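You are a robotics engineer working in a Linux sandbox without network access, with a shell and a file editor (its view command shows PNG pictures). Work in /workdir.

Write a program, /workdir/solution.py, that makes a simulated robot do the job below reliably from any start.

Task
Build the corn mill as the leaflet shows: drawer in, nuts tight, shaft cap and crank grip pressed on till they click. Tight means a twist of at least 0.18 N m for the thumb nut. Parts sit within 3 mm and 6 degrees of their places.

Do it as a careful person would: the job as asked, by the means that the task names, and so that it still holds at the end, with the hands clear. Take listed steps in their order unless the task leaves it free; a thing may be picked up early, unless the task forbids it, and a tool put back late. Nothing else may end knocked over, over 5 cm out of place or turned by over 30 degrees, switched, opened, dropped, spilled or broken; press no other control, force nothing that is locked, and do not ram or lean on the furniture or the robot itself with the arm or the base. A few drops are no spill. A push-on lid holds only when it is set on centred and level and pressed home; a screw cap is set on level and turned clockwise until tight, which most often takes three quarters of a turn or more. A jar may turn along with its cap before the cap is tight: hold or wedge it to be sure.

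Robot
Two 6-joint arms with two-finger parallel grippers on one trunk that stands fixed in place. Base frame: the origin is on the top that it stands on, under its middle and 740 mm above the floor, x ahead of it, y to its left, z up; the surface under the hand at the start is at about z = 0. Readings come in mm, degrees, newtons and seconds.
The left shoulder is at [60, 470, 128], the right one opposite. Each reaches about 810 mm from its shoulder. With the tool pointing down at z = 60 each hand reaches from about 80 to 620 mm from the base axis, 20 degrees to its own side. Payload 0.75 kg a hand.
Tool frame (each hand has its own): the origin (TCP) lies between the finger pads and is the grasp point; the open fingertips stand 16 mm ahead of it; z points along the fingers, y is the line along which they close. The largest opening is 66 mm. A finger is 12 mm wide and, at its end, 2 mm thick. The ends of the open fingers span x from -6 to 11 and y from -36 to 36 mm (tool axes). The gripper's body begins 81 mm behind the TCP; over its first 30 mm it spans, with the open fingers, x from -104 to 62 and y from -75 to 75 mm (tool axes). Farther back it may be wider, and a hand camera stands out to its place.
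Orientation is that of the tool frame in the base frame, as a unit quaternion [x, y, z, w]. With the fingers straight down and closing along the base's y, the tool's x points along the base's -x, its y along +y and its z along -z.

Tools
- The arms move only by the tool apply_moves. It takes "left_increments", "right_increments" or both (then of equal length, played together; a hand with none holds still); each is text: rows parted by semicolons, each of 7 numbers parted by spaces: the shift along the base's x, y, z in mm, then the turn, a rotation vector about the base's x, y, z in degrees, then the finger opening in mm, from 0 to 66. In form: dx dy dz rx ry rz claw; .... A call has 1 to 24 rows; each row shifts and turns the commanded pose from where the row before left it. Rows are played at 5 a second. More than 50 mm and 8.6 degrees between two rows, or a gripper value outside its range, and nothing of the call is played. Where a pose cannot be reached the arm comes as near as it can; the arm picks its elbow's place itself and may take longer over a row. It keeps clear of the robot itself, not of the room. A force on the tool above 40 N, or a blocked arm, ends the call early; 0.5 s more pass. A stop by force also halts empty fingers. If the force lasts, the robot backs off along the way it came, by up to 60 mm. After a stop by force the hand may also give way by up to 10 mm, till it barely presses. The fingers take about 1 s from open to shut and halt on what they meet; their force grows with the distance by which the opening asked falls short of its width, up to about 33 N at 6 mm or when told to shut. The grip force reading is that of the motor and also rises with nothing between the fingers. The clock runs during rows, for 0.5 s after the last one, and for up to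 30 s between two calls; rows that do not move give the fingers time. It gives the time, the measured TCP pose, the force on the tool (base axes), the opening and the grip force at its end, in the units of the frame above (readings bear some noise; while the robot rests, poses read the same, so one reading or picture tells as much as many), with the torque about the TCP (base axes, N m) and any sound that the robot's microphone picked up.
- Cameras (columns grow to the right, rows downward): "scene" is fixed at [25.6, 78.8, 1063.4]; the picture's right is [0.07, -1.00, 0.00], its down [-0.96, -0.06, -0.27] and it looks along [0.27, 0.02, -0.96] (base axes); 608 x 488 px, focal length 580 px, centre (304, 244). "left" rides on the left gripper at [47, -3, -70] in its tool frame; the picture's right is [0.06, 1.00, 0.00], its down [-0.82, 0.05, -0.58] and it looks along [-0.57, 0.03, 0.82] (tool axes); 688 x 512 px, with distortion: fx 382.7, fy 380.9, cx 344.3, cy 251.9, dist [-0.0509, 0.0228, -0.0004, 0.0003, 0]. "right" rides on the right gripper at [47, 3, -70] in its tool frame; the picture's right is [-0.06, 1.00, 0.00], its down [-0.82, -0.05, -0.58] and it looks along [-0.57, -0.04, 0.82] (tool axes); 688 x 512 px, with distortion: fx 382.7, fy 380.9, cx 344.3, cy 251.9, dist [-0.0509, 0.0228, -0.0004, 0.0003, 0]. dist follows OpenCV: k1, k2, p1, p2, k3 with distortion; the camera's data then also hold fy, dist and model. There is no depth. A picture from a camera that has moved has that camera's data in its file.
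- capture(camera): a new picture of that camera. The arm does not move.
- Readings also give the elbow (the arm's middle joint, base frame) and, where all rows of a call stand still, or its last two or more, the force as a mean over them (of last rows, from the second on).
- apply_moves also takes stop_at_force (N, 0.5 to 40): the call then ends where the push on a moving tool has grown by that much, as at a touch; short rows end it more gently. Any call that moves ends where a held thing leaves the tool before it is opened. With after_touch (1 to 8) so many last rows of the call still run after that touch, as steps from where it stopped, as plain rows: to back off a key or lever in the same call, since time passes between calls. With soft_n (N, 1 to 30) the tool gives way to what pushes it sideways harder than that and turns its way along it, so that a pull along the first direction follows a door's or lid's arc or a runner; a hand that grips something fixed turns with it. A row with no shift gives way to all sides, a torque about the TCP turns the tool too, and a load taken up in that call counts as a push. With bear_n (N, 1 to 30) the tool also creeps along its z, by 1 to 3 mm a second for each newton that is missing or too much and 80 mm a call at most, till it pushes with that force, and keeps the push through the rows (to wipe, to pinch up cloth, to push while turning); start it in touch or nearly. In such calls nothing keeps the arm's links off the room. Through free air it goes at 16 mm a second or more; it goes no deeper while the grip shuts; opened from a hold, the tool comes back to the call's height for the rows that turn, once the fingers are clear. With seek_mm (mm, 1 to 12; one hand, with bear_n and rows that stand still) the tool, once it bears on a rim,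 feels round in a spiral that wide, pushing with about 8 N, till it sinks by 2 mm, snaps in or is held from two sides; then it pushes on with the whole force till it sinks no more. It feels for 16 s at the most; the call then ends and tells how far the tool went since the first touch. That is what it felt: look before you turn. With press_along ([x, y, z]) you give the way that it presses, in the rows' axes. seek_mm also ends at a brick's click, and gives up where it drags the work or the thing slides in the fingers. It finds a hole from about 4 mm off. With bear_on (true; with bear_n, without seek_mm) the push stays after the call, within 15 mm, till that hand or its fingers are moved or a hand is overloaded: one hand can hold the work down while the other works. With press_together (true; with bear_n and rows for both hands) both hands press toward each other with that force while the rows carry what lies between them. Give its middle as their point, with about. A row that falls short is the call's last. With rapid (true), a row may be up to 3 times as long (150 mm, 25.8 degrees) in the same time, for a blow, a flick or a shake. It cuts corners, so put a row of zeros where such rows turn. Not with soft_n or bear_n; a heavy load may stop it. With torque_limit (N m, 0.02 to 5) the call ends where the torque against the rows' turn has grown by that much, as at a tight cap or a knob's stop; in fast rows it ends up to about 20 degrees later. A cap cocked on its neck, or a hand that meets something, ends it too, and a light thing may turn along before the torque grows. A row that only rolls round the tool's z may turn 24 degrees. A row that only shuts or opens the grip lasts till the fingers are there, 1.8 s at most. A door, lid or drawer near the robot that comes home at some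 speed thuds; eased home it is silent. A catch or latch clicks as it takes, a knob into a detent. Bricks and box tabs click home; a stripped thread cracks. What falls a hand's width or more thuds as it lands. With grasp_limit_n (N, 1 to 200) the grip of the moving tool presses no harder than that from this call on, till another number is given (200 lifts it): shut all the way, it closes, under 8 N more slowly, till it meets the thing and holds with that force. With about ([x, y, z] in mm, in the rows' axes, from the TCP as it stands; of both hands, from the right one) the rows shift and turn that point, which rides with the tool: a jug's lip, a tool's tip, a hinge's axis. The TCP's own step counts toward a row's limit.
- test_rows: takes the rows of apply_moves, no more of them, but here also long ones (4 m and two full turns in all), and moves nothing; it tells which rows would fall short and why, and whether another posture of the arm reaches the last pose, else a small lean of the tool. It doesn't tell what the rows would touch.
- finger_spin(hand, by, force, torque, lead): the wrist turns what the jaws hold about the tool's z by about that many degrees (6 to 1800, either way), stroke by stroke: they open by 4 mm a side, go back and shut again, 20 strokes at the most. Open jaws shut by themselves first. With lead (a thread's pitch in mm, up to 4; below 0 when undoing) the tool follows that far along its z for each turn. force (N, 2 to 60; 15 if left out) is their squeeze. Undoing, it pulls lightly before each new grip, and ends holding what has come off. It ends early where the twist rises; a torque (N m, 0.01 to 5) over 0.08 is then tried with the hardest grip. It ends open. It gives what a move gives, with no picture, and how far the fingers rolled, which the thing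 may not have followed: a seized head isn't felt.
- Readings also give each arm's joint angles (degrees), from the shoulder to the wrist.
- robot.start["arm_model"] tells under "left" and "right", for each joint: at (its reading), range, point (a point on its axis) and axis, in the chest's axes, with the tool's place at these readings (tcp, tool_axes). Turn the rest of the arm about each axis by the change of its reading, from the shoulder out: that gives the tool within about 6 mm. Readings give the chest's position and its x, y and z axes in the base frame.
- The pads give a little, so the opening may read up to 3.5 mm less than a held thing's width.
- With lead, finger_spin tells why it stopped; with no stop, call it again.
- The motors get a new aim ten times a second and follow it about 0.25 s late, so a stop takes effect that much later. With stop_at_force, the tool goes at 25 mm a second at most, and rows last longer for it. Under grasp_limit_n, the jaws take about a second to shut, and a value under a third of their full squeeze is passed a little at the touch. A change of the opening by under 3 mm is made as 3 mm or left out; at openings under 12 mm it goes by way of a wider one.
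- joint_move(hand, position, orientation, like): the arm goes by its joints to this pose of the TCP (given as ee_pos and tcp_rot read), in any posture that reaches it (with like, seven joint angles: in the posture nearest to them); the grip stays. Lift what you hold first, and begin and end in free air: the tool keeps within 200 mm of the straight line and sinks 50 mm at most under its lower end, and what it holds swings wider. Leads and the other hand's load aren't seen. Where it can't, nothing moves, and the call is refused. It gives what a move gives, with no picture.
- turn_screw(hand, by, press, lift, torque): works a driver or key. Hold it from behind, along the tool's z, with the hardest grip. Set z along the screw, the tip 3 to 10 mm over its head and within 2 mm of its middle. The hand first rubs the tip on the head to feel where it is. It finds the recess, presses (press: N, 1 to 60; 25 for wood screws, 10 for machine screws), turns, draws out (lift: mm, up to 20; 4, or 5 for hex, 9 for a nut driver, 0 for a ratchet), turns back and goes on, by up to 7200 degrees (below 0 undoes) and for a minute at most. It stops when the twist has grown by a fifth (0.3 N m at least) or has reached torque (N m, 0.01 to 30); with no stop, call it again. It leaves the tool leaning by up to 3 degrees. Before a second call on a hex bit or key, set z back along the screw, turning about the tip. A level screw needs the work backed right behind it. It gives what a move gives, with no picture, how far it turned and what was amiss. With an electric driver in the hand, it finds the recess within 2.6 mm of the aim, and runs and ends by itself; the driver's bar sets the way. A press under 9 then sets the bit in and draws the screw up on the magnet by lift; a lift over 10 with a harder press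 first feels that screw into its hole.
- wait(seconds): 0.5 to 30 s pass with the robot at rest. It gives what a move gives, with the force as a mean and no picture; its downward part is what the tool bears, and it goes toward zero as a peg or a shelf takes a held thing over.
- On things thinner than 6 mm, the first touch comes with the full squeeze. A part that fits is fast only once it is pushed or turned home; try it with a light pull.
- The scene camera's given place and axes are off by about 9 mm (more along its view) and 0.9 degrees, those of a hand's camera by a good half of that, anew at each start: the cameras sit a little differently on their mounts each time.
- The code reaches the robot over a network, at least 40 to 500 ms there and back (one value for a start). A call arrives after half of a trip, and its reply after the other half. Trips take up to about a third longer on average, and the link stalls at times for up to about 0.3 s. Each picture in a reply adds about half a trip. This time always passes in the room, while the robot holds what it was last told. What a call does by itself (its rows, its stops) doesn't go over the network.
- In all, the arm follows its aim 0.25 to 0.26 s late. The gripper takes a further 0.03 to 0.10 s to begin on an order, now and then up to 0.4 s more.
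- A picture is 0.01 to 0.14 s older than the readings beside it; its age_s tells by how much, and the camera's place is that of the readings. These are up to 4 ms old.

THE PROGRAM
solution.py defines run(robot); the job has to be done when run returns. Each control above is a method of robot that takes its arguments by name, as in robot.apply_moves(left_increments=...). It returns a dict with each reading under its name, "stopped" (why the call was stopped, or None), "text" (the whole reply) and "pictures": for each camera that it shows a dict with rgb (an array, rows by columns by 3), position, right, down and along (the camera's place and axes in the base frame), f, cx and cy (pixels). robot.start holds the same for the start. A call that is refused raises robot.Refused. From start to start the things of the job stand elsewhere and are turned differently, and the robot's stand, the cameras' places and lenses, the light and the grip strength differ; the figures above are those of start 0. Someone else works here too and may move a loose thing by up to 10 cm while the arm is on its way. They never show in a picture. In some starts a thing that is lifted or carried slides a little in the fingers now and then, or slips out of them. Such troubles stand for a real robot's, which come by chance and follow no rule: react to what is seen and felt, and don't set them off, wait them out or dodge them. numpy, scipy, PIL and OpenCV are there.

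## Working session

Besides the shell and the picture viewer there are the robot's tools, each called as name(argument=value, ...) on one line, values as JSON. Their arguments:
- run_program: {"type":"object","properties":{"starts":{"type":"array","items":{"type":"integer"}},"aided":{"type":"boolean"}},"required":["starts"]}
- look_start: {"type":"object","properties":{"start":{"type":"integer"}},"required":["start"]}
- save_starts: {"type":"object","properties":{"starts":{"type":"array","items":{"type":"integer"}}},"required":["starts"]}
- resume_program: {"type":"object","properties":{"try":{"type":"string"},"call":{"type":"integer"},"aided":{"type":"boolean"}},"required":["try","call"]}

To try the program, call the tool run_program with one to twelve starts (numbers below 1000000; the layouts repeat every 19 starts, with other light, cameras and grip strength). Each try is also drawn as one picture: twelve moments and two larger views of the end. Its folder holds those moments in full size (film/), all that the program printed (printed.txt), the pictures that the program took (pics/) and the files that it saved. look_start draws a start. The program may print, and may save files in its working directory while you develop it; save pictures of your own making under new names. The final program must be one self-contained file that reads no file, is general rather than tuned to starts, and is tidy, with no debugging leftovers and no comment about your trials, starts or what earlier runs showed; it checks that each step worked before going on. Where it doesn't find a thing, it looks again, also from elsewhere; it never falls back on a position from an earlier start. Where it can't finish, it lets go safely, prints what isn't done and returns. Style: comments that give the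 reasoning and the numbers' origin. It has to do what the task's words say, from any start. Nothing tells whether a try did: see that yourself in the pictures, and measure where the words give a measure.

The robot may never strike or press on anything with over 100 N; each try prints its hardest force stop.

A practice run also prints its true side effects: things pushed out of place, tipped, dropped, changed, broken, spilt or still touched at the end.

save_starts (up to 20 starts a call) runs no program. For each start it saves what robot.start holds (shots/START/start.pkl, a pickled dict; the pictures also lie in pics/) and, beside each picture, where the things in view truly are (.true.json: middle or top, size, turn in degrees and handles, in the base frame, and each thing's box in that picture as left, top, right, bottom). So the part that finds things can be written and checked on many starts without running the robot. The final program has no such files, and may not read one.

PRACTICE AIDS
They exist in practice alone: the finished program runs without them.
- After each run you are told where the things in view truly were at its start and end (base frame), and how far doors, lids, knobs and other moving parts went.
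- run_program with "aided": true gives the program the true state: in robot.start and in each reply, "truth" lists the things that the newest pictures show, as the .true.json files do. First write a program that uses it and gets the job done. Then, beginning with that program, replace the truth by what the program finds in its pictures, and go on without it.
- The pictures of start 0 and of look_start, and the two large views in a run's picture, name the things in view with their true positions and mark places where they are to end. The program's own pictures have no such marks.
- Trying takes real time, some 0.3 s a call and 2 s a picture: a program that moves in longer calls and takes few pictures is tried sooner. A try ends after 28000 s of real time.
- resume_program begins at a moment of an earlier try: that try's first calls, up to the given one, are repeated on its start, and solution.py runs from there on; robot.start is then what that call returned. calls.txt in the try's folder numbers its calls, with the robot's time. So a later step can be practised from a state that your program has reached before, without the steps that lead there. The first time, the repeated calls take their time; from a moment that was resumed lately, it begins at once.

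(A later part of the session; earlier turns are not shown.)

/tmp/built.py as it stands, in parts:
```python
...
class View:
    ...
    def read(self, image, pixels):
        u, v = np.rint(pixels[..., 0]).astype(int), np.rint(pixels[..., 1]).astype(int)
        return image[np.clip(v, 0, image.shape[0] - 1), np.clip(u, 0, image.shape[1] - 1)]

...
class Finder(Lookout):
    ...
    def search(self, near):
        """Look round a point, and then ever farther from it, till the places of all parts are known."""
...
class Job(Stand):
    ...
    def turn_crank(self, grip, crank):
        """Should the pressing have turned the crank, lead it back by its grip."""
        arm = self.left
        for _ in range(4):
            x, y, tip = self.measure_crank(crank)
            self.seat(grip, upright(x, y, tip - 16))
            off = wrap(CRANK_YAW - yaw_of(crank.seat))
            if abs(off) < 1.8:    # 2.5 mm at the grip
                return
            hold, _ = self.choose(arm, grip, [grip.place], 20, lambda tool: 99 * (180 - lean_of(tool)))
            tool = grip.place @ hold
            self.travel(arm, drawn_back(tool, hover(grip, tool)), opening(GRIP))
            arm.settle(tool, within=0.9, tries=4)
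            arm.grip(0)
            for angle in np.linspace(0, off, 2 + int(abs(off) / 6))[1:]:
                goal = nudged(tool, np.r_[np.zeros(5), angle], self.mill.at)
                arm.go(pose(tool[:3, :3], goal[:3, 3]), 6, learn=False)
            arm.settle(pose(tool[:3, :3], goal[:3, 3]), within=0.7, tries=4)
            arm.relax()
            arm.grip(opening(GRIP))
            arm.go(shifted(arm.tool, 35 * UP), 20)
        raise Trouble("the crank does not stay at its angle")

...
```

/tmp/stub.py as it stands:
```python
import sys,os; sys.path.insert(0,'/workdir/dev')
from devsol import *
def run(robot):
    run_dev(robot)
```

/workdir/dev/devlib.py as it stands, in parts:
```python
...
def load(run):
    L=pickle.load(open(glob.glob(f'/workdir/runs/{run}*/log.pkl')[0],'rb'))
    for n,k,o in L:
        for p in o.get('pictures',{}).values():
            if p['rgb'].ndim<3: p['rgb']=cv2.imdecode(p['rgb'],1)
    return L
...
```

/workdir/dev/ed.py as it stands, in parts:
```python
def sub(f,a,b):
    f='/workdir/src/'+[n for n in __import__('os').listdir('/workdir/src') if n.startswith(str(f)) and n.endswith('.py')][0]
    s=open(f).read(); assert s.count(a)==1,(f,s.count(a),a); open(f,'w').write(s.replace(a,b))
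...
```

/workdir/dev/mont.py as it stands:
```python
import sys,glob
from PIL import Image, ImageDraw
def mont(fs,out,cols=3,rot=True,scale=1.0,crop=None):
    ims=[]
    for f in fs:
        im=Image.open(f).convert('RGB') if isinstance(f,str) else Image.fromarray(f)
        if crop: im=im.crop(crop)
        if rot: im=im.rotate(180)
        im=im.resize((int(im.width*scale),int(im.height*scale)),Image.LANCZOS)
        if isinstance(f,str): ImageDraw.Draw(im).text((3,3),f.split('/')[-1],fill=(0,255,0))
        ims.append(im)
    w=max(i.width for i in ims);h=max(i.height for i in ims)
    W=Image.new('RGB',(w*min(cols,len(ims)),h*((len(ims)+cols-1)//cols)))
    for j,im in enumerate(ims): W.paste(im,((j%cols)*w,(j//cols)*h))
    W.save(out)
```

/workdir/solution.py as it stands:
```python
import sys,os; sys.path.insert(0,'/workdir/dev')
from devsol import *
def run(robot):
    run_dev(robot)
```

```bash
cd /workdir && cp /tmp/stub.py solution.py && for f in $(grep -l "TRUE crank" runs/*/notes.txt | tail -14); do echo "$f: $(grep -E "^[0-9]+ (crank [0-9]|TRUE crank)" $f | tail -3 | cut -d' ' -f2- | tr '\n' '|' | cut -c1-260)"; done; python3 - <<'E'
import json,glob
j=json.load(open(sorted(glob.glob('/workdir/shots/0/pics/*scene.true.json')+glob.glob('/workdir/shots/0/*scene*.true.json'))[0]))
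print(json.dumps(j)[:1500])
E
```

```text
runs/020_start2/notes.txt: TRUE crank [33.2 -19.0 219.0] [205.0, 233.0] yaw 60.00 tilt 2|
runs/021_start2/notes.txt: TRUE crank [33.5 -18.0 199.0] [185.0, 213.0] yaw 60.00 tilt 2|
runs/022_start2/notes.txt: TRUE crank [32.9 -20.0 199.0] [184.0, 213.0] yaw 59.00 tilt 3|TRUE crank grip [68.4 -41.6 211.0] [192.0, 231.0] yaw 152.00 tilt 3|
runs/025_start38/notes.txt: TRUE crank [33.2 -19.6 199.0] [186.0, 213.0] yaw 60.00 tilt 2|TRUE crank grip [70.3 -37.7 211.0] [192.0, 231.0] yaw 139.00 tilt 3|
runs/025_start40/notes.txt: TRUE crank [32.3 -20.5 199.0] [185.0, 213.0] yaw 59.00 tilt 2|TRUE crank grip [68.7 -39.9 212.0] [192.0, 231.0] yaw -176.00 tilt 2|
runs/025_start42/notes.txt: TRUE crank [32.0 -20.9 199.0] [185.0, 213.0] yaw 59.00 tilt 2|TRUE crank grip [71.8 -37.4 211.0] [192.0, 231.0] yaw 121.00 tilt 3|
runs/025_start43/notes.txt: TRUE crank [32.1 -21.3 199.0] [185.0, 213.0] yaw 59.00 tilt 2|TRUE crank grip [69.1 -39.2 211.0] [192.0, 231.0] yaw -177.00 tilt 3|
runs/026_start56/notes.txt: TRUE crank grip [69.6 -38.5 211.0] [191.0, 231.0] yaw -178.00 tilt 3|crank 0.60 32 -30.38 [69.0 -40.7 211.5]|TRUE crank [33.2 -19.2 199.0] [184.0, 213.0] yaw 62.00 tilt 3|
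runs/026_start58/notes.txt: TRUE crank grip [67.5 -39.9 212.0] [193.0, 231.0] yaw 106.00 tilt 2|crank 0.69 48 -30.18 [68.8 -40.1 212.4]|TRUE crank [32.3 -18.7 199.0] [185.0, 213.0] yaw 59.00 tilt 2|
runs/026_start60/notes.txt: TRUE crank grip [69.5 -38.7 212.0] [192.0, 231.0] yaw 107.00 tilt 2|crank 0.63 42 -29.41 [69.6 -39.6 211.4]|TRUE crank [32.7 -19.3 199.0] [185.0, 213.0] yaw 62.00 tilt 2|
runs/028_start49/notes.txt: TRUE crank [32.3 -19.6 199.0] [185.0, 213.0] yaw 60.00 tilt 2|crank 0.48 52 -31.48 [68.4 -42.4 210.1]|
runs/028_start53/notes.txt: crank 0.52 36 -34.10 [66.3 -44.9 211.6]|crank 0.52 38 -30.62 [68.7 -40.7 212.2]|TRUE crank [32.1 -19.3 199.0] [185.0, 213.0] yaw 60.00 tilt 2|
{"time_s": 0.0, "things": [{"name": "mill body", "centre": [337.0, 115.0, 92.0], "size": [156.0, 140.0, 184.0], "yaw": 178.0, "tilt": 0, "foot_top_z": [0.0, 184.0], "box": [248, 193, 332, 283]}, {"name": "meal drawer", "centre": [379.0, 380.0, 29.0], "size": [102.0, 141.0, 49.0], "yaw": -90.0, "tilt": 0, "foot_top_z": [4.0, 53.0], "box": [120, 163, 188, 232]}, {"name": "burr spring", "centre": [219.0, -166.0, 11.0], "size": [16.0, 16.0, 14.0], "yaw": -85.0, "tilt": 0, "foot_top_z": [4.0, 18.0], "box": [437, 305, 447, 315]}, {"name": "burr shaft", "centre": [428.0, -148.0, 67.0], "size": [31.0, 31.0, 126.0], "yaw": -85.0, "tilt": 0, "foot_top_z": [4.0, 130.0], "box": [425, 177, 450, 210]}, {"name": "ring burr", "centre": [434.0, -210.0, 24.0], "size": [48.0, 48.0, 40.0], "yaw": -85.0, "tilt": 0, "foot_top_z": [4.0, 44.0], "box": [452, 184, 483, 214]}, {"name": "hopper", "centre": [230.0, 366.0, 36.0], "size": [87.0, 85.0, 64.0], "yaw": 150.0, "tilt": 0, "foot_top_z": [4.0, 68.0], "box": [132, 265, 171, 303]}, {"name": "brass pillar", "centre": [298.0, -94.0, 43.0], "size": [16.0, 16.0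, 78.0], "yaw": -85.0, "tilt": 0, "foot_top_z": [4.0, 82.0], "box": [399, 252, 415, 270]}, {"name": "brass pillar", "centre": [358.0, -89.0, 43.0], "size": [16.0, 16.0, 78.0], "yaw": -85.0, "tilt": 0, "foot_top_z": [4.0, 82.0], "box": [397, 219, 413, 240]}, {"name": "mill bridge", "centre": [370.0, 270.0, 10.0], "size": [24.0, 144.0, 12.0], "yaw": -90.0, "tilt": 0, "foot_top_z": [4.0, 16.0], "box"
```

```bash
cd /workdir && cat > /tmp/sl.py <<'E'
import sys; sys.path.insert(0,'/workdir/dev')
from devlib import *
import glob
n=0
for d in sorted(glob.glob('/workdir/runs/0[0-3]*')):
    b=os.path.basename(d)
    try: L=load(b)
    except Exception as e: continue
    n+=len(L)
    for i,(nm,k,o) in enumerate(L):
        if isinstance(o,dict) and o.get('stopped') and 'held thing' in o['stopped']:
            h='left' if 'left_increments' in k else 'right'
            prev=[x[2] for x in L[:i] if h+'_ee_pos' in x[2]]
            # calls since grip
            j=i
            while j>0 and not (h+'_increments' in L[j][1] and float(L[j][1][h+'_increments'].split()[-1])>0): j-=1
            print(b,i,h,'from',np.round(prev[-1][h+'_ee_pos']),'at',np.round(o[h+'_ee_pos']),'w',prev[-1][h+'_grip_width'],'calls held',i-j,'t held %.1f'%(o['time_s']-L[j][2]['time_s']),o.get('heard'))
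print(n)
E
python3 /tmp/sl.py; cat dev/slips.py
```

```text
008_start2 24 left from [350. 128. 116.] at [357. 123. 153.] w 7.6 calls held 7 t held 8.2 None
024_start29 369 left from [277.   0. 145.] at [261.  31. 247.] w 7.8 calls held 3 t held 6.1 None
024_start32 82 left from [304. 136. 108.] at [263. 135. 116.] w 7.7 calls held 7 t held 14.3 None
024_start36 414 left from [156. 123. 274.] at [152. 327. 181.] w 5.0 calls held 7 t held 17.5 thud
025_start40 212 right from [ 472. -129.  123.] at [ 473. -130.  147.] w 8.1 calls held 2 t held 3.3 None
025_start40 277 right from [ 472. -192.   51.] at [ 472. -191.   73.] w 47.5 calls held 2 t held 3.9 None
025_start42 210 left from [126. 115. 110.] at [118. 136. 116.] w 7.8 calls held 8 t held 16.6 None
025_start43 106 left from [386. 449.  70.] at [310. 387.  88.] w 4.4 calls held 3 t held 6.1 None
026_start45 738 right from [ 399. -296.   48.] at [ 399. -296.   51.] w 20.8 calls held 3 t held 4.1 None
026_start46 72 left from [225.  49. 110.] at [184.  52. 121.] w 7.7 calls held 9 t held 19.4 None
026_start46 94 left from [163.  78. 109.] at [126.  86. 118.] w 7.7 calls held 7 t held 14.8 None
026_start48 73 left from [340.   5. 118.] at [341.   3. 131.] w 7.7 calls held 18 t held 28.8 None
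028_start49 871 left from [207.  90. 190.] at [215.  88. 187.] w 22.2 calls held 3 t held 6.2 None
028_start52 91 left from [196. 158. 113.] at [165. 167. 120.] w 7.7 calls held 9 t held 16.3 None
028_start52 267 right from [ 462. -124.  136.] at [ 463. -123.  206.] w 7.4 calls held 3 t held 4.7 None
028_start52 365 right from [ 412. -159.  103.] at [269. -76. 114.] w 47.2 calls held 5 t held 8.1 None
028_start52 538 right from [406. -53.  97.] at [407. -52. 101.] w 16.2 calls held 3 t held 4.0 None
028_start53 988 left from [260. 178. 186.] at [277. 173. 180.] w 20.8 calls held 3 t held 7.6 None
028_start53 1203 left from [140. 190. 189.] at [128. 191. 188.] w 24.4 calls held 2 t held 3.9 None
030_start65 69 left from [228.  43. 112.] at [187.  50. 124.] w 8.0 calls held 9 t held 16.1 None
030_start67 747 left from [291.  -0.  24.] at [291.   1.  46.] w 24.8 calls held 2 t held 3.5 None
030_start68 505 left from [420. 319.  41.] at [421. 318. 120.] w 23.8 calls held 3 t held 5.1 None
030_start72 662 left from [258. 196. 189.] at [260. 198. 189.] w 16.2 calls held 3 t held 6.1 None
031_start65 66 left from [209.  56. 112.] at [177.  62. 123.] w 8.0 calls held 10 t held 17.6 None
031_start72 78 left from [245. 154. 110.] at [207. 148. 116.] w 7.8 calls held 10 t held 17.8 None
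031_start72 710 left from [208. 182. 189.] at [212. 186. 191.] w 18.9 calls held 3 t held 5.6 None
032_start75 652 right from [ 389. -138.   83.] at [222. -54.  93.] w 24.2 calls held 4 t held 8.4 None
032_start76 69 left from [255.  71. 113.] at [214.  56. 117.] w 7.8 calls held 11 t held 18.8 None
53851
"""practice only: the real job, with fingers that open now and then during a carry"""
from devsol import *
class Slippery(Log):
    def __init__(s,robot,seed,p,base=0): Log.__init__(s,robot,base); s.rng=np.random.default_rng(seed); s.p=p; s.job=None; s.left={}; s.last={}; s.fell=None
    def apply_moves(s,**k):
        for arm in s.job.arms if s.job else ():
            key=arm.hand+'_increments'
            if key not in k: continue
            if arm.held is None: s.left.pop(arm.hand,None); continue
            if arm.hand not in s.left:
                s.left[arm.hand]=s.rng.uniform(20,150) if s.rng.random()<s.p.get(arm.held.kind.name,s.p['']) and s.last.get(id(arm.held),0)<1 else 1e9
            rows=[r.split() for r in k[key].split(';')]; hit=False
            for r in rows:
                s.left[arm.hand]-=np.linalg.norm(np.array(r[:3],float))
                if s.left[arm.hand]<0: r[6]=f'{min(66,arm.width+9):.1f}'; hit=True
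            if hit:
                s.left[arm.hand]=1e9; s.last[id(arm.held)]=s.last.get(id(arm.held),0)+1
                n=next(i for i,r in enumerate(rows) if float(r[6])>0); rows=rows[:n+3]
                Log.__getattr__(s,'apply_moves')(**{key:';'.join(' '.join(r) for r in rows)})
                Log.__getattr__(s,'wait')(seconds=1.0)
                o=Log.__getattr__(s,'apply_moves')(**{key:'0 0 0 0 0 0 0'}); arm.take(o); arm.order=arm.q-arm.droop
                T=[t for t in Log.__getattr__(s,'capture')(camera='scene').get('truth',[])+Log.__getattr__(s,'capture')(camera=arm.hand).get('truth',[]) if t['name']==NAMES.get(arm.held.kind.name,arm.held.kind.name)]
                t=min(T,key=lambda t:np.hypot(*(np.array(t['centre'])-arm.tool[:3,3])[:2])) if T else None
                note('## DROP',arm.held.kind.name,arm.hand,arm.tool[:3,3].round(),*((np.array(t['centre']),'tilt',t['tilt']) if t else ('unseen',)))
                return o
        return Log.__getattr__(s,'apply_moves')(**k)
def run_slips(robot,seed,p,last=99):
    rb=Slippery(robot,seed,p); k=-1
    try:
        job=rb.job=Job(rb); rec=Job.recover
        def recover(self):
            rec(self)
            if any(t.place is None and t.haunt is not None for t in self.parts): keep(self,'lost')
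        Job.recover=recover
        for k,(name,*step) in enumerate(job.steps()):
            if k<=last:
                note('## STEP',k,name); job.attempt(*step); tell_step(job,rb,step[-1] if k==16 else step[1] if len(step)>1 else None); keep(job,f'{k} {name}')
        job.park(); print('done')
    except Exception:
        s=traceback.format_exc(); note('EXC',s.splitlines()[-1]); open('exc.txt','w').write(s); print('step',k,s.splitlines()[-1][:150])
    Job.recover=rec; rb.save()
```

```bash
cd /workdir && python3 - <<'E'
import sys; sys.path.insert(0,'/workdir/dev')
from ed import *
sub(80,"if abs(off) < 1.8:    # 2.5 mm at the grip","if abs(off) < 1.3:    # 1.8 mm at the grip")
E
cat dev/build.py; python3 dev/build.py /tmp/built.py; wc /tmp/built.py; python3 -m pyflakes /tmp/built.py 2>&1 | head; cat src/10_geom.py src/20_solids.py
```

```text
import glob,re,sys
s=open('/workdir/src/00_head.txt').read()+''.join(open(f).read() for f in sorted(glob.glob('/workdir/src/[1-9]*.py')))
s=re.sub(r'(?m)^ *note\(.*\n( {13}view=.*\n)?','',s)
assert 'note(' not in s
compile(s,'solution','exec'); open(sys.argv[1] if len(sys.argv)>1 else '/workdir/solution.py','w').write(s); print(len(s.splitlines()),'lines')
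2550 lines
  2550  17752 134691 /tmp/built.py
python3.13: No module named pyflakes
import contextlib
import functools
import itertools

import cv2
import numpy as np
from scipy.spatial.transform import Rotation

# ------------------------------------------------------------------------------------------ poses
# Lengths are in mm and angles in degrees. A pose is a 4 x 4 matrix.

UP = np.array([0.0, 0.0, 1.0])


def pose(rot=None, at=(0, 0, 0)):
    T = np.eye(4)
    if rot is not None:
        T[:3, :3] = rot
    T[:3, 3] = at
    return T


def turn(rotvec):
    return Rotation.from_rotvec(np.asarray(rotvec, float), degrees=True).as_matrix()


def rotvec(rot):
    return Rotation.from_matrix(rot[:3, :3]).as_rotvec(degrees=True)


def upright(x, y, z=0.0, yaw=0.0):
    return pose(turn([0, 0, yaw]), (x, y, z))


def inverse(T):
    return pose(T[:3, :3].T, -T[:3, :3].T @ T[:3, 3])


def carry(T, points):
    return np.asarray(points, float) @ T[:3, :3].T + T[:3, 3]


def shifted(T, by):
    return pose(T[:3, :3], T[:3, 3] + np.asarray(by, float))


def nudged(T, step, about=None):
    """T shifted by step[:3] and turned by step[3:] about a point (its origin if none is given)."""
    about = T[:3, 3] if about is None else about
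    rot = turn(step[3:])
    return pose(rot @ T[:3, :3], rot @ (T[:3, 3] - about) + about + step[:3])


def gap(A, B):
    """The step that takes pose B to pose A."""
    return np.r_[A[:3, 3] - B[:3, 3], rotvec(A[:3, :3] @ B[:3, :3].T)]


def unit(v):
    v = np.asarray(v, float)
    return v / (np.linalg.norm(v, axis=-1, keepdims=True) + 1e-12)


def wrap(angle, period=360.0):
    return (angle + period / 2) % period - period / 2


def bearing(v):
    return float(np.degrees(np.arctan2(v[1], v[0])))


def heading(angle):
    return np.array([np.cos(np.radians(angle)), np.sin(np.radians(angle)), 0.0])


def yaw_of(T):
    return bearing(T[:3, 0])


def lean_of(T):
    return float(np.degrees(np.arccos(np.clip(T[2, 2], -1, 1))))


def swing(a, b):
    """The shortest rotation vector that takes direction a to direction b."""
    a, b = unit(a), unit(b)
    return unit(np.cross(a, b)) * np.degrees(np.arccos(np.clip(a @ b, -1, 1)))


# ----------------------------------------------------------------------------------------- solids
# Each solid tells which edges it shows to an eye (points, their directions, how much they count)
# and which rays it blocks.

def spread(length, step, least=2):
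    n = max(least, int(length / step + 0.37))
    return (np.arange(n) + 0.5) / n


class Lathe:
    """A turned solid. Its profile of (radius, height[, crease]) runs from the bottom round the
    outside to the top. A corner counts where it forms the outline, and elsewhere as much as its
    crease value says; one with a negative value never counts."""

    def __init__(self, profile, place=None, weight=1.0):
        self.rz = np.array([p[:2] for p in profile], float)
        self.crease = [p[2] if len(p) > 2 else 0.0 for p in profile]
        self.place = np.eye(4) if place is None else place
        self.weight = weight
        run = unit(np.diff(self.rz, axis=0))
        self.normal = np.c_[run[:, 1], -run[:, 0]]

    def edges(self, eye, step):
        eye = carry(inverse(self.place), eye)
        far, side = np.hypot(eye[0], eye[1]), np.arctan2(eye[1], eye[0])
        out = []
        for k, (r, z) in enumerate(self.rz):
            if r <= 0 or self.crease[k] < 0:
                continue
            a = 2 * np.pi * spread(2 * np.pi * r, step, 16)
            faces = [n[0] * (far * np.cos(a - side) - r) + n[1] * (eye[2] - z) > 0
                     for n in self.normal[[max(k - 1, 0), min(k, len(self.normal) - 1)]]]
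            w = np.where(faces[0] != faces[1], 1.0, np.where(faces[0], self.crease[k], 0.0))
            out.append(np.c_[r * np.cos(a), r * np.sin(a), z + 0 * a, -np.sin(a), np.cos(a), 0 * a, w])
        for (r0, z0), (r1, z1), n in zip(self.rz, self.rz[1:], self.normal):
            cosine = (n[0] * r0 + n[1] * (z0 - eye[2])) / (n[0] * far + 1e-9)
            if n[0] > 0.2 and abs(cosine) < 1 and z1 - z0 > 2:
                s = spread(np.hypot(r1 - r0, z1 - z0), step)[:, None]
                for a in side + np.arccos(cosine) * np.array([-1, 1]):
                    p, q = (np.array([r * np.cos(a), r * np.sin(a), z]) for r, z in ((r0, z0), (r1, z1)))
                    out.append(np.c_[p + s * (q - p), np.tile(unit(q - p), (len(s), 1)), np.ones(len(s))])
        out = np.vstack(out)
        return carry(self.place, out[:, :3]), out[:, 3:6] @ self.place[:3, :3].T, out[:, 6] * self.weight

    def blocks(self, points, rays):
        p = carry(inverse(self.place), points)[:, :, None]
        d = (rays @ self.place[:3, :3])[:, :, None]
        # The walls are sunk a little, so that a ray that grazes them passes.
        r0, z0 = (self.rz[:-1] - 0.05 * self.normal).T
        r1, z1 = (self.rz[1:] - 0.05 * self.normal).T
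        z1 = np.where(np.abs(z1 - z0) < 1e-3, z0 + 1e-3, z1)
        slope = (r1 - r0) / (z1 - z0)
        here, grows = r0 + slope * (p[:, 2] - z0), slope * d[:, 2]
        a = d[:, 0] ** 2 + d[:, 1] ** 2 - grows ** 2
        b = p[:, 0] * d[:, 0] + p[:, 1] * d[:, 1] - here * grows
        c = p[:, 0] ** 2 + p[:, 1] ** 2 - here ** 2
        root = b * b - a * c
        hit = np.zeros(len(points), bool)
        for sign in (-1, 1):
            t = (-b + sign * np.sqrt(np.abs(root))) / (a + 1e-12)
            along = (p[:, 2] + t * d[:, 2] - z0) / (z1 - z0)
            hit |= ((root > 0) & (t > 0.4) & (along >= 0) & (along <= 1)).any(axis=1)
        return hit


class Prism:
    """An upright solid over a convex, anticlockwise outline. crease says how much its edges count
    where they do not form the outline; bevel is the radius to which they are rounded."""

    def __init__(self, outline, low, high, crease=0.0, bevel=0.0, place=None, weight=1.0, foot=1.0):
        ring = np.array(outline, float)
        n = len(ring)
        run = unit(np.roll(ring, -1, axis=0) - ring)
        self.normal = np.vstack([np.c_[run[:, 1], -run[:, 0], np.zeros(n)], -UP, UP])
        self.reach = np.r_[(self.normal[:n, :2] * ring).sum(axis=1), -low, high]
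        self.lines = []
        for k in range(n):
            a, b = ring[k], ring[(k + 1) % n]
            self.lines += [(np.r_[a, low], np.r_[b, low], k, n, foot),
                           (np.r_[a, high], np.r_[b, high], k, n + 1, 1.0),
                           (np.r_[a, low], np.r_[a, high], k, (k - 1) % n, 1.0)]
        self.crease, self.bevel, self.weight = crease, bevel, weight
        self.place = np.eye(4) if place is None else place

    def edges(self, eye, step):
        eye = carry(inverse(self.place), eye)
        facing = self.normal @ eye > self.reach
        out = [np.zeros((0, 7))]
        for a, b, f, g, w in self.lines:
            if not (facing[f] or facing[g]):
                continue
            along, corner = unit(b - a), self.normal[f] + self.normal[g]
            bulge = unit(corner)
            if facing[f] != facing[g]:
                bulge = unit(np.cross(along, eye - a))
                bulge *= np.sign(bulge @ corner)
            else:
                w = w * self.crease
            inset = self.bevel * (bulge - corner / (1 + self.normal[f] @ self.normal[g]))
            s = spread(np.linalg.norm(b - a), step)[:, None]
            out.append(np.c_[a + inset + s * (b - a), np.tile(along, (len(s), 1)), np.full(len(s), w)])
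        out = np.vstack(out)
        return carry(self.place, out[:, :3]), out[:, 3:6] @ self.place[:3, :3].T, out[:, 6] * self.weight

    def blocks(self, points, rays):
        room = self.reach - 0.05 - 0.3 * self.bevel - carry(inverse(self.place), points) @ self.normal.T
        speed = rays @ self.place[:3, :3] @ self.normal.T
        t = room / np.where(np.abs(speed) < 1e-9, 1e-9, speed)
        enters = np.where(speed < 0, t, -np.inf).max(axis=1)
        leaves = np.where(speed >= 0, t, np.inf).min(axis=1)
        return leaves > np.maximum(enters, 0.4) + 2 * self.bevel


def box(x0, x1, y0, y1, z0, z1, **kw):
    return Prism([(x0, y0), (x1, y0), (x1, y1), (x0, y1)], z0, z1, **kw)


class Line:
    """A line on a surface, such as the rim of a hole. It shows from the side that `side` points to."""

    def __init__(self, points, side=UP, weight=1.0):
        self.points, self.side, self.weight = np.array(points, float), np.array(side, float), weight

    def edges(self, eye, step):
        runs = np.diff(self.points, axis=0)
        far = np.r_[0, np.cumsum(np.linalg.norm(runs, axis=1))]
        s = spread(far[-1], step, 12) * far[-1]
        k = np.searchsorted(far, s) - 1
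        p = self.points[k] + unit(runs[k]) * (s - far[k])[:, None]
        return p, unit(runs[k]), self.weight * ((eye - p) @ self.side > 0)

    def blocks(self, points, rays):
        return np.zeros(len(points), bool)


def circle(x, y, z, radius, corners=48, start=0.0):
    a = np.radians(start + np.arange(corners + 1) * 360.0 / corners)
    return np.c_[x + radius * np.cos(a), y + radius * np.sin(a), z + 0 * a]


class Shape:
    """A rigid set of solids. Another shape can be one of them, at a given place."""

    def __init__(self, solids, place=None, weight=1.0, hides=True):
        self.solids, self.weight, self.hides = list(solids), weight, hides
        self.place = np.eye(4) if place is None else place

    def at(self, place, weight=1.0):
        return Shape([self], place, weight)

    def edges(self, eye, step):
        eye = carry(inverse(self.place), eye)
        p, t, w = (np.concatenate(part) for part in zip(*(s.edges(eye, step) for s in self.solids)))
        return carry(self.place, p), t @ self.place[:3, :3].T, w * self.weight

    def blocks(self, points, rays):
        points, rays = carry(inverse(self.place), points), rays @ self.place[:3, :3]
        return np.any([s.blocks(points, rays) for s in self.solids], axis=0) & self.hides
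```

```bash
cd /workdir && cat src/30_view.py src/60_survey.py
```

```text
# --------------------------------------------------------------------------------------- pictures

class View:
    """A picture with its camera. `hidden` marks what the robot's own fingers cover."""

    def __init__(self, picture, place=None):
        self.rgb = np.asarray(picture["rgb"])[:, :, :3].astype(np.float32)
        self.focal = np.array([picture["f"], picture.get("fy", picture["f"])], float)
        self.centre = np.array([picture["cx"], picture["cy"]], float) - 0.5
        self.dist = np.array(picture.get("dist", [0] * 5), float)
        if place is None:
            u, _, v = np.linalg.svd(np.column_stack([picture[k] for k in ("right", "down", "along")]))
            place = pose(u @ v, picture["position"])
        self.place = place
        self.hidden = np.zeros(self.rgb.shape[:2], bool)
        self.smooth = cv2.GaussianBlur(self.rgb, (0, 0), 0.6)
        self.slants = {}

    @property
    def eye(self):
        return self.place[:3, 3]

    def project(self, points):
        p = (points - self.eye) @ self.place[:3, :3]
        x, y = (p[..., k] / np.maximum(p[..., 2], 1.0) for k in (0, 1))
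        k1, k2, p1, p2, k3 = self.dist
        r = np.minimum(x * x + y * y, 2.0)
        grow = 1 + r * (k1 + r * (k2 + r * k3))
        return np.stack([x * grow + 2 * p1 * x * y + p2 * (r + 2 * x * x),
                         y * grow + p1 * (r + 2 * y * y) + 2 * p2 * x * y], axis=-1) * self.focal + self.centre

    def rays(self, pixels):
        flat = (np.asarray(pixels, float).reshape(-1, 1, 2) - self.centre) / self.focal
        flat = cv2.undistortPoints(flat, np.eye(3), self.dist)[:, 0]
        return unit(np.c_[flat, np.ones(len(flat))] @ self.place[:3, :3].T)

    def on_level(self, pixels, z):
        rays = self.rays(pixels)
        return self.eye + rays * ((z - self.eye[2]) / np.minimum(rays[:, 2], -1e-3))[:, None]

    def shows(self, pixels, margin=4):
        (h, w), u, v = self.hidden.shape, pixels[..., 0], pixels[..., 1]
        return (u >= margin) & (u < w - margin) & (v >= margin) & (v < h - margin) & ~self.read(self.hidden, pixels)

    def slant(self, blur):
        """Per pixel, the direction of the edge there (as cosine and sine of twice its angle), of
        length 1 at a clear edge whatever the light, and near 0 in grain and soft shadow."""
        if blur not in self.slants:
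            log = cv2.GaussianBlur(np.log(self.rgb + 14), (0, 0), 0.9)
            gx, gy = (cv2.Scharr(log, cv2.CV_32F, *d, scale=1 / 32) for d in ((1, 0), (0, 1)))
            power = (gx * gx + gy * gy).sum(axis=2) + 0.055 ** 2
            both = np.dstack([(gx * gx - gy * gy).sum(axis=2), (2 * gx * gy).sum(axis=2)]) / power[..., None]
            self.slants[blur] = cv2.GaussianBlur(both, (0, 0), blur) if blur else both
        return self.slants[blur]

    def tint(self):
        """Per pixel ln(red / green), ln(blue / green) and ln(green). The camera's colour cast, and
        half of its exposure, are taken out by bringing the table's wood to one colour."""
        red, green, blue = np.moveaxis(np.log(self.smooth + 4), 2, 0)
        tint = np.dstack([red - green, blue - green, green])
        wood = (np.abs(red - blue - 0.88) < 0.3) & (green > 4.3)
        if wood.mean() > 0.08:
            tint -= ((np.median(tint[wood], axis=0) - (0.35, -0.47, 4.9)) * (1, 1, 0.5)).astype(np.float32)
        return tint

    def coloured(self, colour):
        return np.any([cv2.inRange(self.tint, *ranges.T.copy()) for ranges in np.array(colour, float).reshape(-1, 3, 2)], axis=0)

    def read(self, image, pixels):
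        u, v = np.rint(pixels[..., 0]).astype(int), np.rint(pixels[..., 1]).astype(int)
        return image[np.clip(v, 0, image.shape[0] - 1), np.clip(u, 0, image.shape[1] - 1)]

    def cover(self, shape, place):
        """The pixels within a shape's convex outline."""
        points = self.outline(shape, place, (), 8.0, False)[0]
        points = carry(place, points)
        points = points[unit(points - self.eye) @ self.place[:3, 2] > 0.55]
        mask = np.zeros(self.hidden.shape, np.uint8)
        if len(points) > 2:
            cv2.fillConvexPoly(mask, cv2.convexHull(np.rint(self.project(points)).astype(np.int32)), 1)
        return mask > 0

    def pixels_of(self, shape, place):
        """Some hundred of the pixels that a shape fills."""
        v, u = np.nonzero(self.cover(shape, place) & ~self.hidden)
        pixels = np.c_[u, v][::1 + len(u) // 400]
        if not len(pixels):
            return pixels
        return pixels[shape.at(place).blocks(np.tile(self.eye, (len(pixels), 1)), self.rays(pixels))]

    def outline(self, shape, place, behind=(), spacing=5.0, framed=True):
        """The edges of a shape that this picture should show: points, directions and weights."""
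        eye = carry(inverse(place), self.eye)
        points, runs, weights = shape.edges(eye, spacing * np.linalg.norm(eye) / self.focal[0])
        keep = (weights > 0) & (self.shows(self.project(carry(place, points))) | (not framed))
        points, runs, weights = points[keep], runs[keep], weights[keep]
        keep = ~shape.blocks(points, unit(eye - points))
        world = carry(place, points)
        for other in behind:
            keep &= ~other.blocks(world, unit(self.eye - world))
        return points[keep], runs[keep], weights[keep]

    def trace(self, points, runs):
        """Pixels of edge points, the edges' normals there, and how many pixels a mm of edge takes."""
        pixels = self.project(points)
        along = (self.project(points + 0.1 * runs) - pixels) * 10
        return pixels, unit(along)[..., ::-1] * (1, -1), np.linalg.norm(along, axis=-1)

    def edges_near(self, pixels, normals, reach):
        """How far along each normal the best edge lies, and its contrast (0 where there is none)."""
        s = np.arange(-reach - 1.0, reach + 1.25, 0.5)
        line = pixels[:, None] + s[:, None] * normals[:, None]
        across = normals[:, None, ::-1] * (1, -1)
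        colour = sum(cv2.remap(self.smooth, (line + k * across).astype(np.float32), None, cv2.INTER_LINEAR)
                     for k in (-1.5, 0, 1.5)) / 3
        change = np.linalg.norm(colour[:, 2:] - colour[:, :-2], axis=2)
        contrast = (change / (np.linalg.norm(colour[:, 1:-1], axis=2) + 40))[:, 1:-1]
        before, here, after = change[:, :-2], change[:, 1:-1], change[:, 2:]
        peaks = (here >= before) & (here > after) & self.shows(line[:, 2:-2], 1)
        merit = peaks * np.sqrt(contrast) * np.exp(-0.5 * (s[2:-2] / (0.6 * reach)) ** 2)
        k = np.arange(len(pixels)), merit.argmax(axis=1)
        fine = 0.25 * (before[k] - after[k]) / np.minimum(before[k] - 2 * here[k] + after[k], -1e-6)
        return s[2:-2][k[1]] + np.clip(fine, -0.25, 0.25), contrast[k] * peaks[k]

    def agreement(self, points, runs, weights, blur=1.5, least=0.5):
        """How well edges lie on the picture's; `points` may hold many nearby trial places at once."""
        pixels, (nx, ny) = self.project(points), self.trace(points if points.ndim == 2 else points.mean(axis=0), runs)[1].T
        seen, slant = self.shows(pixels) * weights, self.read(self.slant(blur), pixels)
        match = slant[..., 0] * (nx * nx - ny * ny) + slant[..., 1] * 2 * nx * ny
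        return (match * seen).sum(axis=-1) / np.maximum(seen.sum(axis=-1), least * weights.sum() + 1e-9)


class Fit:
    """A shape's pose as found in pictures, the share of its edges that were there, how many
    edge points that was, what they tell about the pose (an inverse covariance), and the share
    among the edges that run in the least well met direction."""

    def __init__(self, place, share=0.0, count=0, known=None, least=0.0):
        self.place, self.share, self.count, self.known, self.least = place, share, count, known, least


def fit(views, shape, guess, doubt, behind=(), reaches=(8, 5, 3, 2, 2), start=None, spacing=4.0, size_doubt=0.0):
    """Move a shape till its edges lie on those of the pictures. doubt is how far the guess may be
    off: along x, y, z and about them, or a whole covariance."""
    doubt = np.asarray(doubt, float)
    prior = np.linalg.inv(doubt) if doubt.ndim == 2 else np.diag(doubt ** -2)
    result = Fit(guess if start is None else start)
    for reach in reaches:
        found = []
        for view in views:
            points, runs, weights = view.outline(shape, result.place, behind, spacing)
            if len(points) < 4:
                continue
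            pixels, normals, size = view.trace(carry(result.place, points), runs @ result.place[:3, :3].T)
            # Close by, a shape is not true to a pixel; there misses are counted in half millimetres.
            zoom = np.clip(np.median(size) / 2, 1, 2.2)
            offset, contrast = view.edges_near(pixels, normals, round(reach * zoom))
            # An edge seen nearly end on has its points crowded together.
            weights = weights * np.minimum(size / (np.median(size) + 1e-9), 1)
            found.append((view, points, pixels + offset[:, None] * normals, normals / zoom, weights,
                          np.clip((contrast - 0.02) / 0.06, 0, 1)))
        if not found:
            return Fit(result.place)
        normals, weights, clear = (np.concatenate([f[k] for f in found]) for k in (3, 4, 5))

        def misses(place):
            return np.concatenate([((v.project(carry(place, p)) - at) * n).sum(axis=1) for v, p, at, n, _, _ in found])

        place = result.place
        for _ in range(3):
            miss = misses(place)
            slope = np.column_stack([(misses(nudged(place, 0.02 * e)) - miss) / 0.02 for e in np.eye(6)])
            # Neighbouring edge points err alike, so each counts as good to 1.5 pixels only.
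            trust = weights * clear / (1 + (miss / (0.3 * reach)) ** 2) ** 2 / 1.5 ** 2
            known, pull = slope.T @ (slope * trust[:, None]), slope.T @ (trust * miss)
            if len(views) == 1:
                # A thing that is a little smaller than its shape would seem farther away.
                farther = np.r_[(place[:3, 3] - views[0].eye) * size_doubt, 0, 0, 0]
                taken = np.outer(known @ farther, farther) / (1 + farther @ known @ farther)
                known, pull = known - taken @ known, pull - taken @ pull
            step = np.linalg.solve(known + prior, -pull - prior @ gap(place, guess))
            place = nudged(place, step)
        met = weights * (clear > 0.3) * (np.abs(misses(place)) < 1.1)
        part, whole = (normals.T @ (normals * w[:, None]) for w in (met, weights + 1e-6))
        least = np.linalg.eigvals(np.linalg.solve(whole + 1e-6 * np.eye(2), part)).real.min()
        result = Fit(place, met.sum() / (weights.sum() + 1e-9), int(met.sum()), known, least)
    return result


def slide(view, shape, guess, reach, behind=(), yaws=(0,), blur=1.5):
    """The best place for a shape within `reach` mm across the line of sight, and its agreement."""
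    sight = guess[:3, 3] - view.eye
    step = 1.3 * blur * np.linalg.norm(sight) / view.focal[0]
    a = unit(np.cross(sight, view.place[:3, 1]))
    grid = np.arange(-int(reach / step), int(reach / step) + 1) * step
    shifts = (grid[:, None, None] * a + grid[None, :, None] * unit(np.cross(sight, a))).reshape(-1, 3)
    best = (guess, -1.0)
    for yaw in yaws:
        place = nudged(guess, np.array([0, 0, 0, 0, 0, yaw], float))
        points, runs, weights = view.outline(shape, place, behind, 7.0)
        if len(points) < 6:
            continue
        score = view.agreement(carry(place, points) + shifts[:, None], runs @ place[:3, :3].T, weights, blur, 0.8)
        k = (score * (1 - 0.12 * (shifts ** 2).sum(axis=1) / reach ** 2)).argmax()
        if score[k] > best[1]:
            best = (shifted(place, shifts[k]), float(score[k]))
    return best


def fingers(width):
    """The edges of the two fingers that a hand camera sees against the room (tool frame)."""
    lines = []
    for side in (-1, 1):
        def spot(x, y, z):
            return x, side * (y + width / 2), z
        lines += [Line([spot(8.8, -0.1, 16), spot(-1.1, -0.1, 16)], (1, 0, -1)),
                  Line([spot(-1.1, -0.1, 16), spot(-18.0, 4.64, -30.3)], (1, 0, -1)),
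                  Line([spot(8.8, 1.9, 16), spot(16.1, 17.8, -20.3)], (1, 0, -1))]
    return Shape(lines)


def hide_fingers(view, tool, width):
    rim = np.array([(8.8, -0.1, 16), (8.8, 1.9, 16), (16.1, 17.8, -20.3), (22.4, 19, -40), (24, 50, -40)])
    back = np.array([(-28, 7.5, -58), (-18.0, 4.64, -30.3), (-1.1, -0.1, 16)])
    mask = np.zeros(view.hidden.shape, np.uint8)
    for side in (-1, 1):
        a, b = (view.project(carry(tool, (p + (0, width / 2, 0)) * (1, side, 1))) for p in (rim, back))
        corners = [(344 + side * 2000, a[-1, 1]), (344 + side * 2000, 2000), (b[0, 0], 2000)]
        cv2.fillPoly(mask, [np.rint(np.vstack([a, corners, b])).astype(np.int32)], 1)
    view.hidden = cv2.dilate(mask, np.ones((7, 7), np.uint8)) > 0



# ------------------------------------------------------------------------------------ calibration

# How far the readings may be off: the six joints (degrees), then the camera's place on the hand.
ERROR_DOUBT = np.array([1.5, 0.8, 1.0, 4.0, 2.0, 3.5, 1.5, 1.0, 1.5, 0.5, 0.5, 0.6])
# What is left of a hand's pose error once those are known (play and flex), mm and degrees.
LEFT_OVER = np.array([0.4, 0.4, 0.4, 0.1, 0.1, 0.1])


def lever(arm):
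    """How a step of a rigid thing at one point shows at another, `arm` away."""
    M = np.eye(6)
    M[:3, 3:] = -np.radians(np.cross(np.eye(3), arm))
    return M


class Mark:
    """A thing that stands still on a level top, at a known height, and serves as a landmark."""

    def __init__(self, place, height=0.0):
        self.place, self.height = place, height


class Survey:
    """Finds the arms' reading errors together with the landmarks' places: a landmark has to come
    out level, on the table and at one place from wherever either hand sees it."""

    def __init__(self, arms):
        self.arms, self.marks, self.sightings = list(arms), [], []
        self.doubt = np.diag(np.tile(ERROR_DOUBT, 2) ** 2)

    def slope(self, arm, q, point):
        """How something seen at a point moves with that arm's errors."""
        T, joints, _ = arm.chain.forward(q + arm.errors[:6])
        return lever(point - T[:3, 3]) @ np.c_[joints, np.kron(np.eye(2), T[:3, :3])]

    def unsure(self, arm, point):
        """The covariance of the pose that this arm's camera would now give for a thing at point."""
        k = 12 * self.arms.index(arm)
        slope, move = self.slope(arm, arm.q, point), lever(point - arm.tool[:3, 3])
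        return slope @ self.doubt[k:k + 12, k:k + 12] @ slope.T + move @ np.diag(LEFT_OVER ** 2) @ move.T

    def add(self, view, mark, found):
        if mark not in self.marks:
            self.marks.append(mark)
        move = lever(found.place[:3, 3] - view.tool[:3, 3])
        weight = np.linalg.inv(np.linalg.inv(found.known + 1e-6 * np.eye(6)) + move @ np.diag(LEFT_OVER ** 2) @ move.T)
        self.sightings.append((view.arm, view.q, inverse(view.tool) @ found.place, weight, mark))
        for _ in range(3):
            self.improve()

    def improve(self):
        size = 24 + 6 * len(self.marks)
        prior = np.r_[np.tile(ERROR_DOUBT, 2), np.tile([300, 300, 0.3, 0.08, 0.08, 300], len(self.marks))] ** -2.0
        now = np.concatenate([a.errors for a in self.arms] + [
            np.r_[0, 0, m.place[2, 3] - m.height, swing(UP, m.place[:3, 2])] for m in self.marks])
        normal, pull = np.diag(prior), prior * now
        for arm, q, relative, weight, mark in self.sightings:
            seen = arm.truly(q) @ relative
            miss, slope = gap(seen, mark.place), np.zeros((6, size))
            a, m = 12 * self.arms.index(arm), 24 + 6 * self.marks.index(mark)
            slope[:, a:a + 12], slope[:, m:m + 6] = self.slope(arm, q, seen[:3, 3]), -np.eye(6)
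            # A sighting that fits much worse than it should counts for less.
            weight = weight / max(1.0, np.sqrt(miss @ weight @ miss) / 4)
            normal += slope.T @ weight @ slope
            pull += slope.T @ weight @ miss
        self.doubt = np.linalg.inv(normal)
        step = -self.doubt @ pull
        for k, arm in enumerate(self.arms):
            arm.errors = arm.errors + step[12 * k:12 * k + 12]
        for k, mark in enumerate(self.marks):
            mark.place = nudged(mark.place, step[24 + 6 * k:30 + 6 * k])


def snap(arm):
    """A picture from a hand's camera, placed by that arm's corrected pose."""
    picture = arm.robot.capture(camera=arm.hand)["pictures"][arm.hand]
    if arm.mount is None:
        arm.mount = find_mount(arm, picture)
    view = View(picture, arm.tool @ arm.mount)
    view.arm, view.q, view.tool = arm, arm.q, arm.tool
    hide_fingers(view, view.tool, arm.width)
    return view


def find_mount(arm, picture):
    """The camera's place on the hand, from where it sees the fingers. It is given least well
    along its view, so that depth is searched."""
    given = inverse(arm.read) @ View(picture).place
    view, shape = View(picture, given), fingers(arm.width)
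    tries = [slide(view, shape, pose(at=given[:3, 2] * depth), 12, blur=2) for depth in range(-18, 19, 4)]
    found = fit([view], shape, np.eye(4), [6, 6, 6, 0.3, 0.3, 0.3], start=max(tries, key=lambda t: t[1])[0])
    return inverse(found.place) @ given


def lock_on(view, shape, core, guess, doubt, reach, behind=(), good=0.7):
    """Fit a big shape whose pose is known only roughly: first its core is slid over the picture,
    under a few leans, since the camera itself may lean by some degrees more than is read."""
    best = Fit(guess)
    for lean in ((0, 0), (4, 0), (-4, 0), (0, 4), (0, -4)):
        leaned = nudged(guess, np.r_[0, 0, 0, lean, 0], guess[:3, 3] + DECK * UP)
        start = slide(view, core, leaned, reach, behind, (-6, 0, 6), 2)[0]
        found = fit([view], shape, guess, doubt, behind, (12, 10, 8, 5, 3, 2), start, 7)
        best = max(best, found, key=lambda f: f.share)
        if best.share > good:
            break
    return fit([view], shape, guess, doubt, behind, (3, 2), best.place)
```

```bash
cd /workdir && cat > dev/unused.py <<'E'
import ast,re,sys,collections
src=open(sys.argv[1]).read(); t=ast.parse(src)
loads=collections.Counter(n.id for n in ast.walk(t) if isinstance(n,ast.Name) and isinstance(n.ctx,ast.Load))
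attrs=collections.Counter(n.attr for n in ast.walk(t) if isinstance(n,ast.Attribute) and isinstance(n.ctx,ast.Load))
for n in ast.walk(t):
    if isinstance(n,(ast.FunctionDef,ast.ClassDef)) and not loads[n.name]+attrs[n.name] and not n.name.startswith('__'): print('unused def',n.name,n.lineno)
    if isinstance(n,ast.Attribute) and isinstance(n.ctx,ast.Store) and not attrs[n.attr]: print('unused attr',n.attr,n.lineno)
    if isinstance(n,ast.FunctionDef):
        L={m.id for m in ast.walk(n) if isinstance(m,ast.Name) and isinstance(m.ctx,ast.Load)}
        for m in ast.walk(n):
            if isinstance(m,ast.Name) and isinstance(m.ctx,ast.Store) and m.id not in L and m.id!='_': print('unused local',n.name,m.id,m.lineno)
        for a in n.args.args:
            if a.arg not in L and a.arg!='self': print('unused arg',n.name,a.arg,n.lineno)
for n in t.body:
    if isinstance(n,ast.Assign):
        for m in ast.walk(n):
            if isinstance(m,ast.Name) and isinstance(m.ctx,ast.Store) and not loads[m.id]: print('unused global',m.id,m.lineno)
# default parameters never given
calls=collections.defaultdict(list)
for n in ast.walk(t):
    if isinstance(n,ast.Call): calls[n.func.id if isinstance(n.func,ast.Name) else getattr(n.func,'attr','')].append(n)
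for c in ast.walk(t):
    for n in getattr(c,'body',[]) if isinstance(getattr(c,'body',None),list) else []:
        if isinstance(n,ast.FunctionDef):
            name=c.name if n.name=='__init__' else n.name; args=[a.arg for a in n.args.args if a.arg!='self']
            for k,a in list(enumerate(args))[len(args)-len(n.args.defaults):]:
                if not any(len(x.args)>k or any(isinstance(y,ast.Starred) for y in x.args) or any(w.arg in (a,None) for w in x.keywords) for x in calls[name]): print('default never given',name,a,n.lineno)
print('longest',max(map(len,src.splitlines())),'>130:',sum(len(l)>130 for l in src.splitlines()), '>120:',sum(len(l)>120 for l in src.splitlines()))
print([l for l in src.splitlines() if re.search(r'(?i)\b(trial|start \d|earlier run|debug|tuned|practice|tried)\b',l)])
print('triple blank',len(re.findall(r'\n\n\n\n',src)))
E
python3 dev/unused.py /tmp/built.py
```

```text
unused arg distinct kind 1415
unused arg blocks rays 229
unused attr reply 657
default never given circle start 233
default never given round_holds step 526
default never given round_holds leans 526
default never given turned period 543
default never given lock_on good 1008
default never given weigh reach 1425
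default never given Mark height 932
default never given sight reach 1269
default never given pusher z 2126
longest 153 >130: 27 >120: 67
['        """How well edges lie on the picture\'s; `points` may hold many nearby trial places at once."""', '    """The places where a picture best shows a shape: its edges are tried, in each of the poses,', '            # Its knob may be hidden, so it is also tried about its last place.', '        kind, tried = thing.kind, []', '            if merit < -0.12 or len(tried) > 1:', '            if any(np.linalg.norm(point - other) < 25 for other in tried):', '            tried.append(point)']
triple blank 1
```

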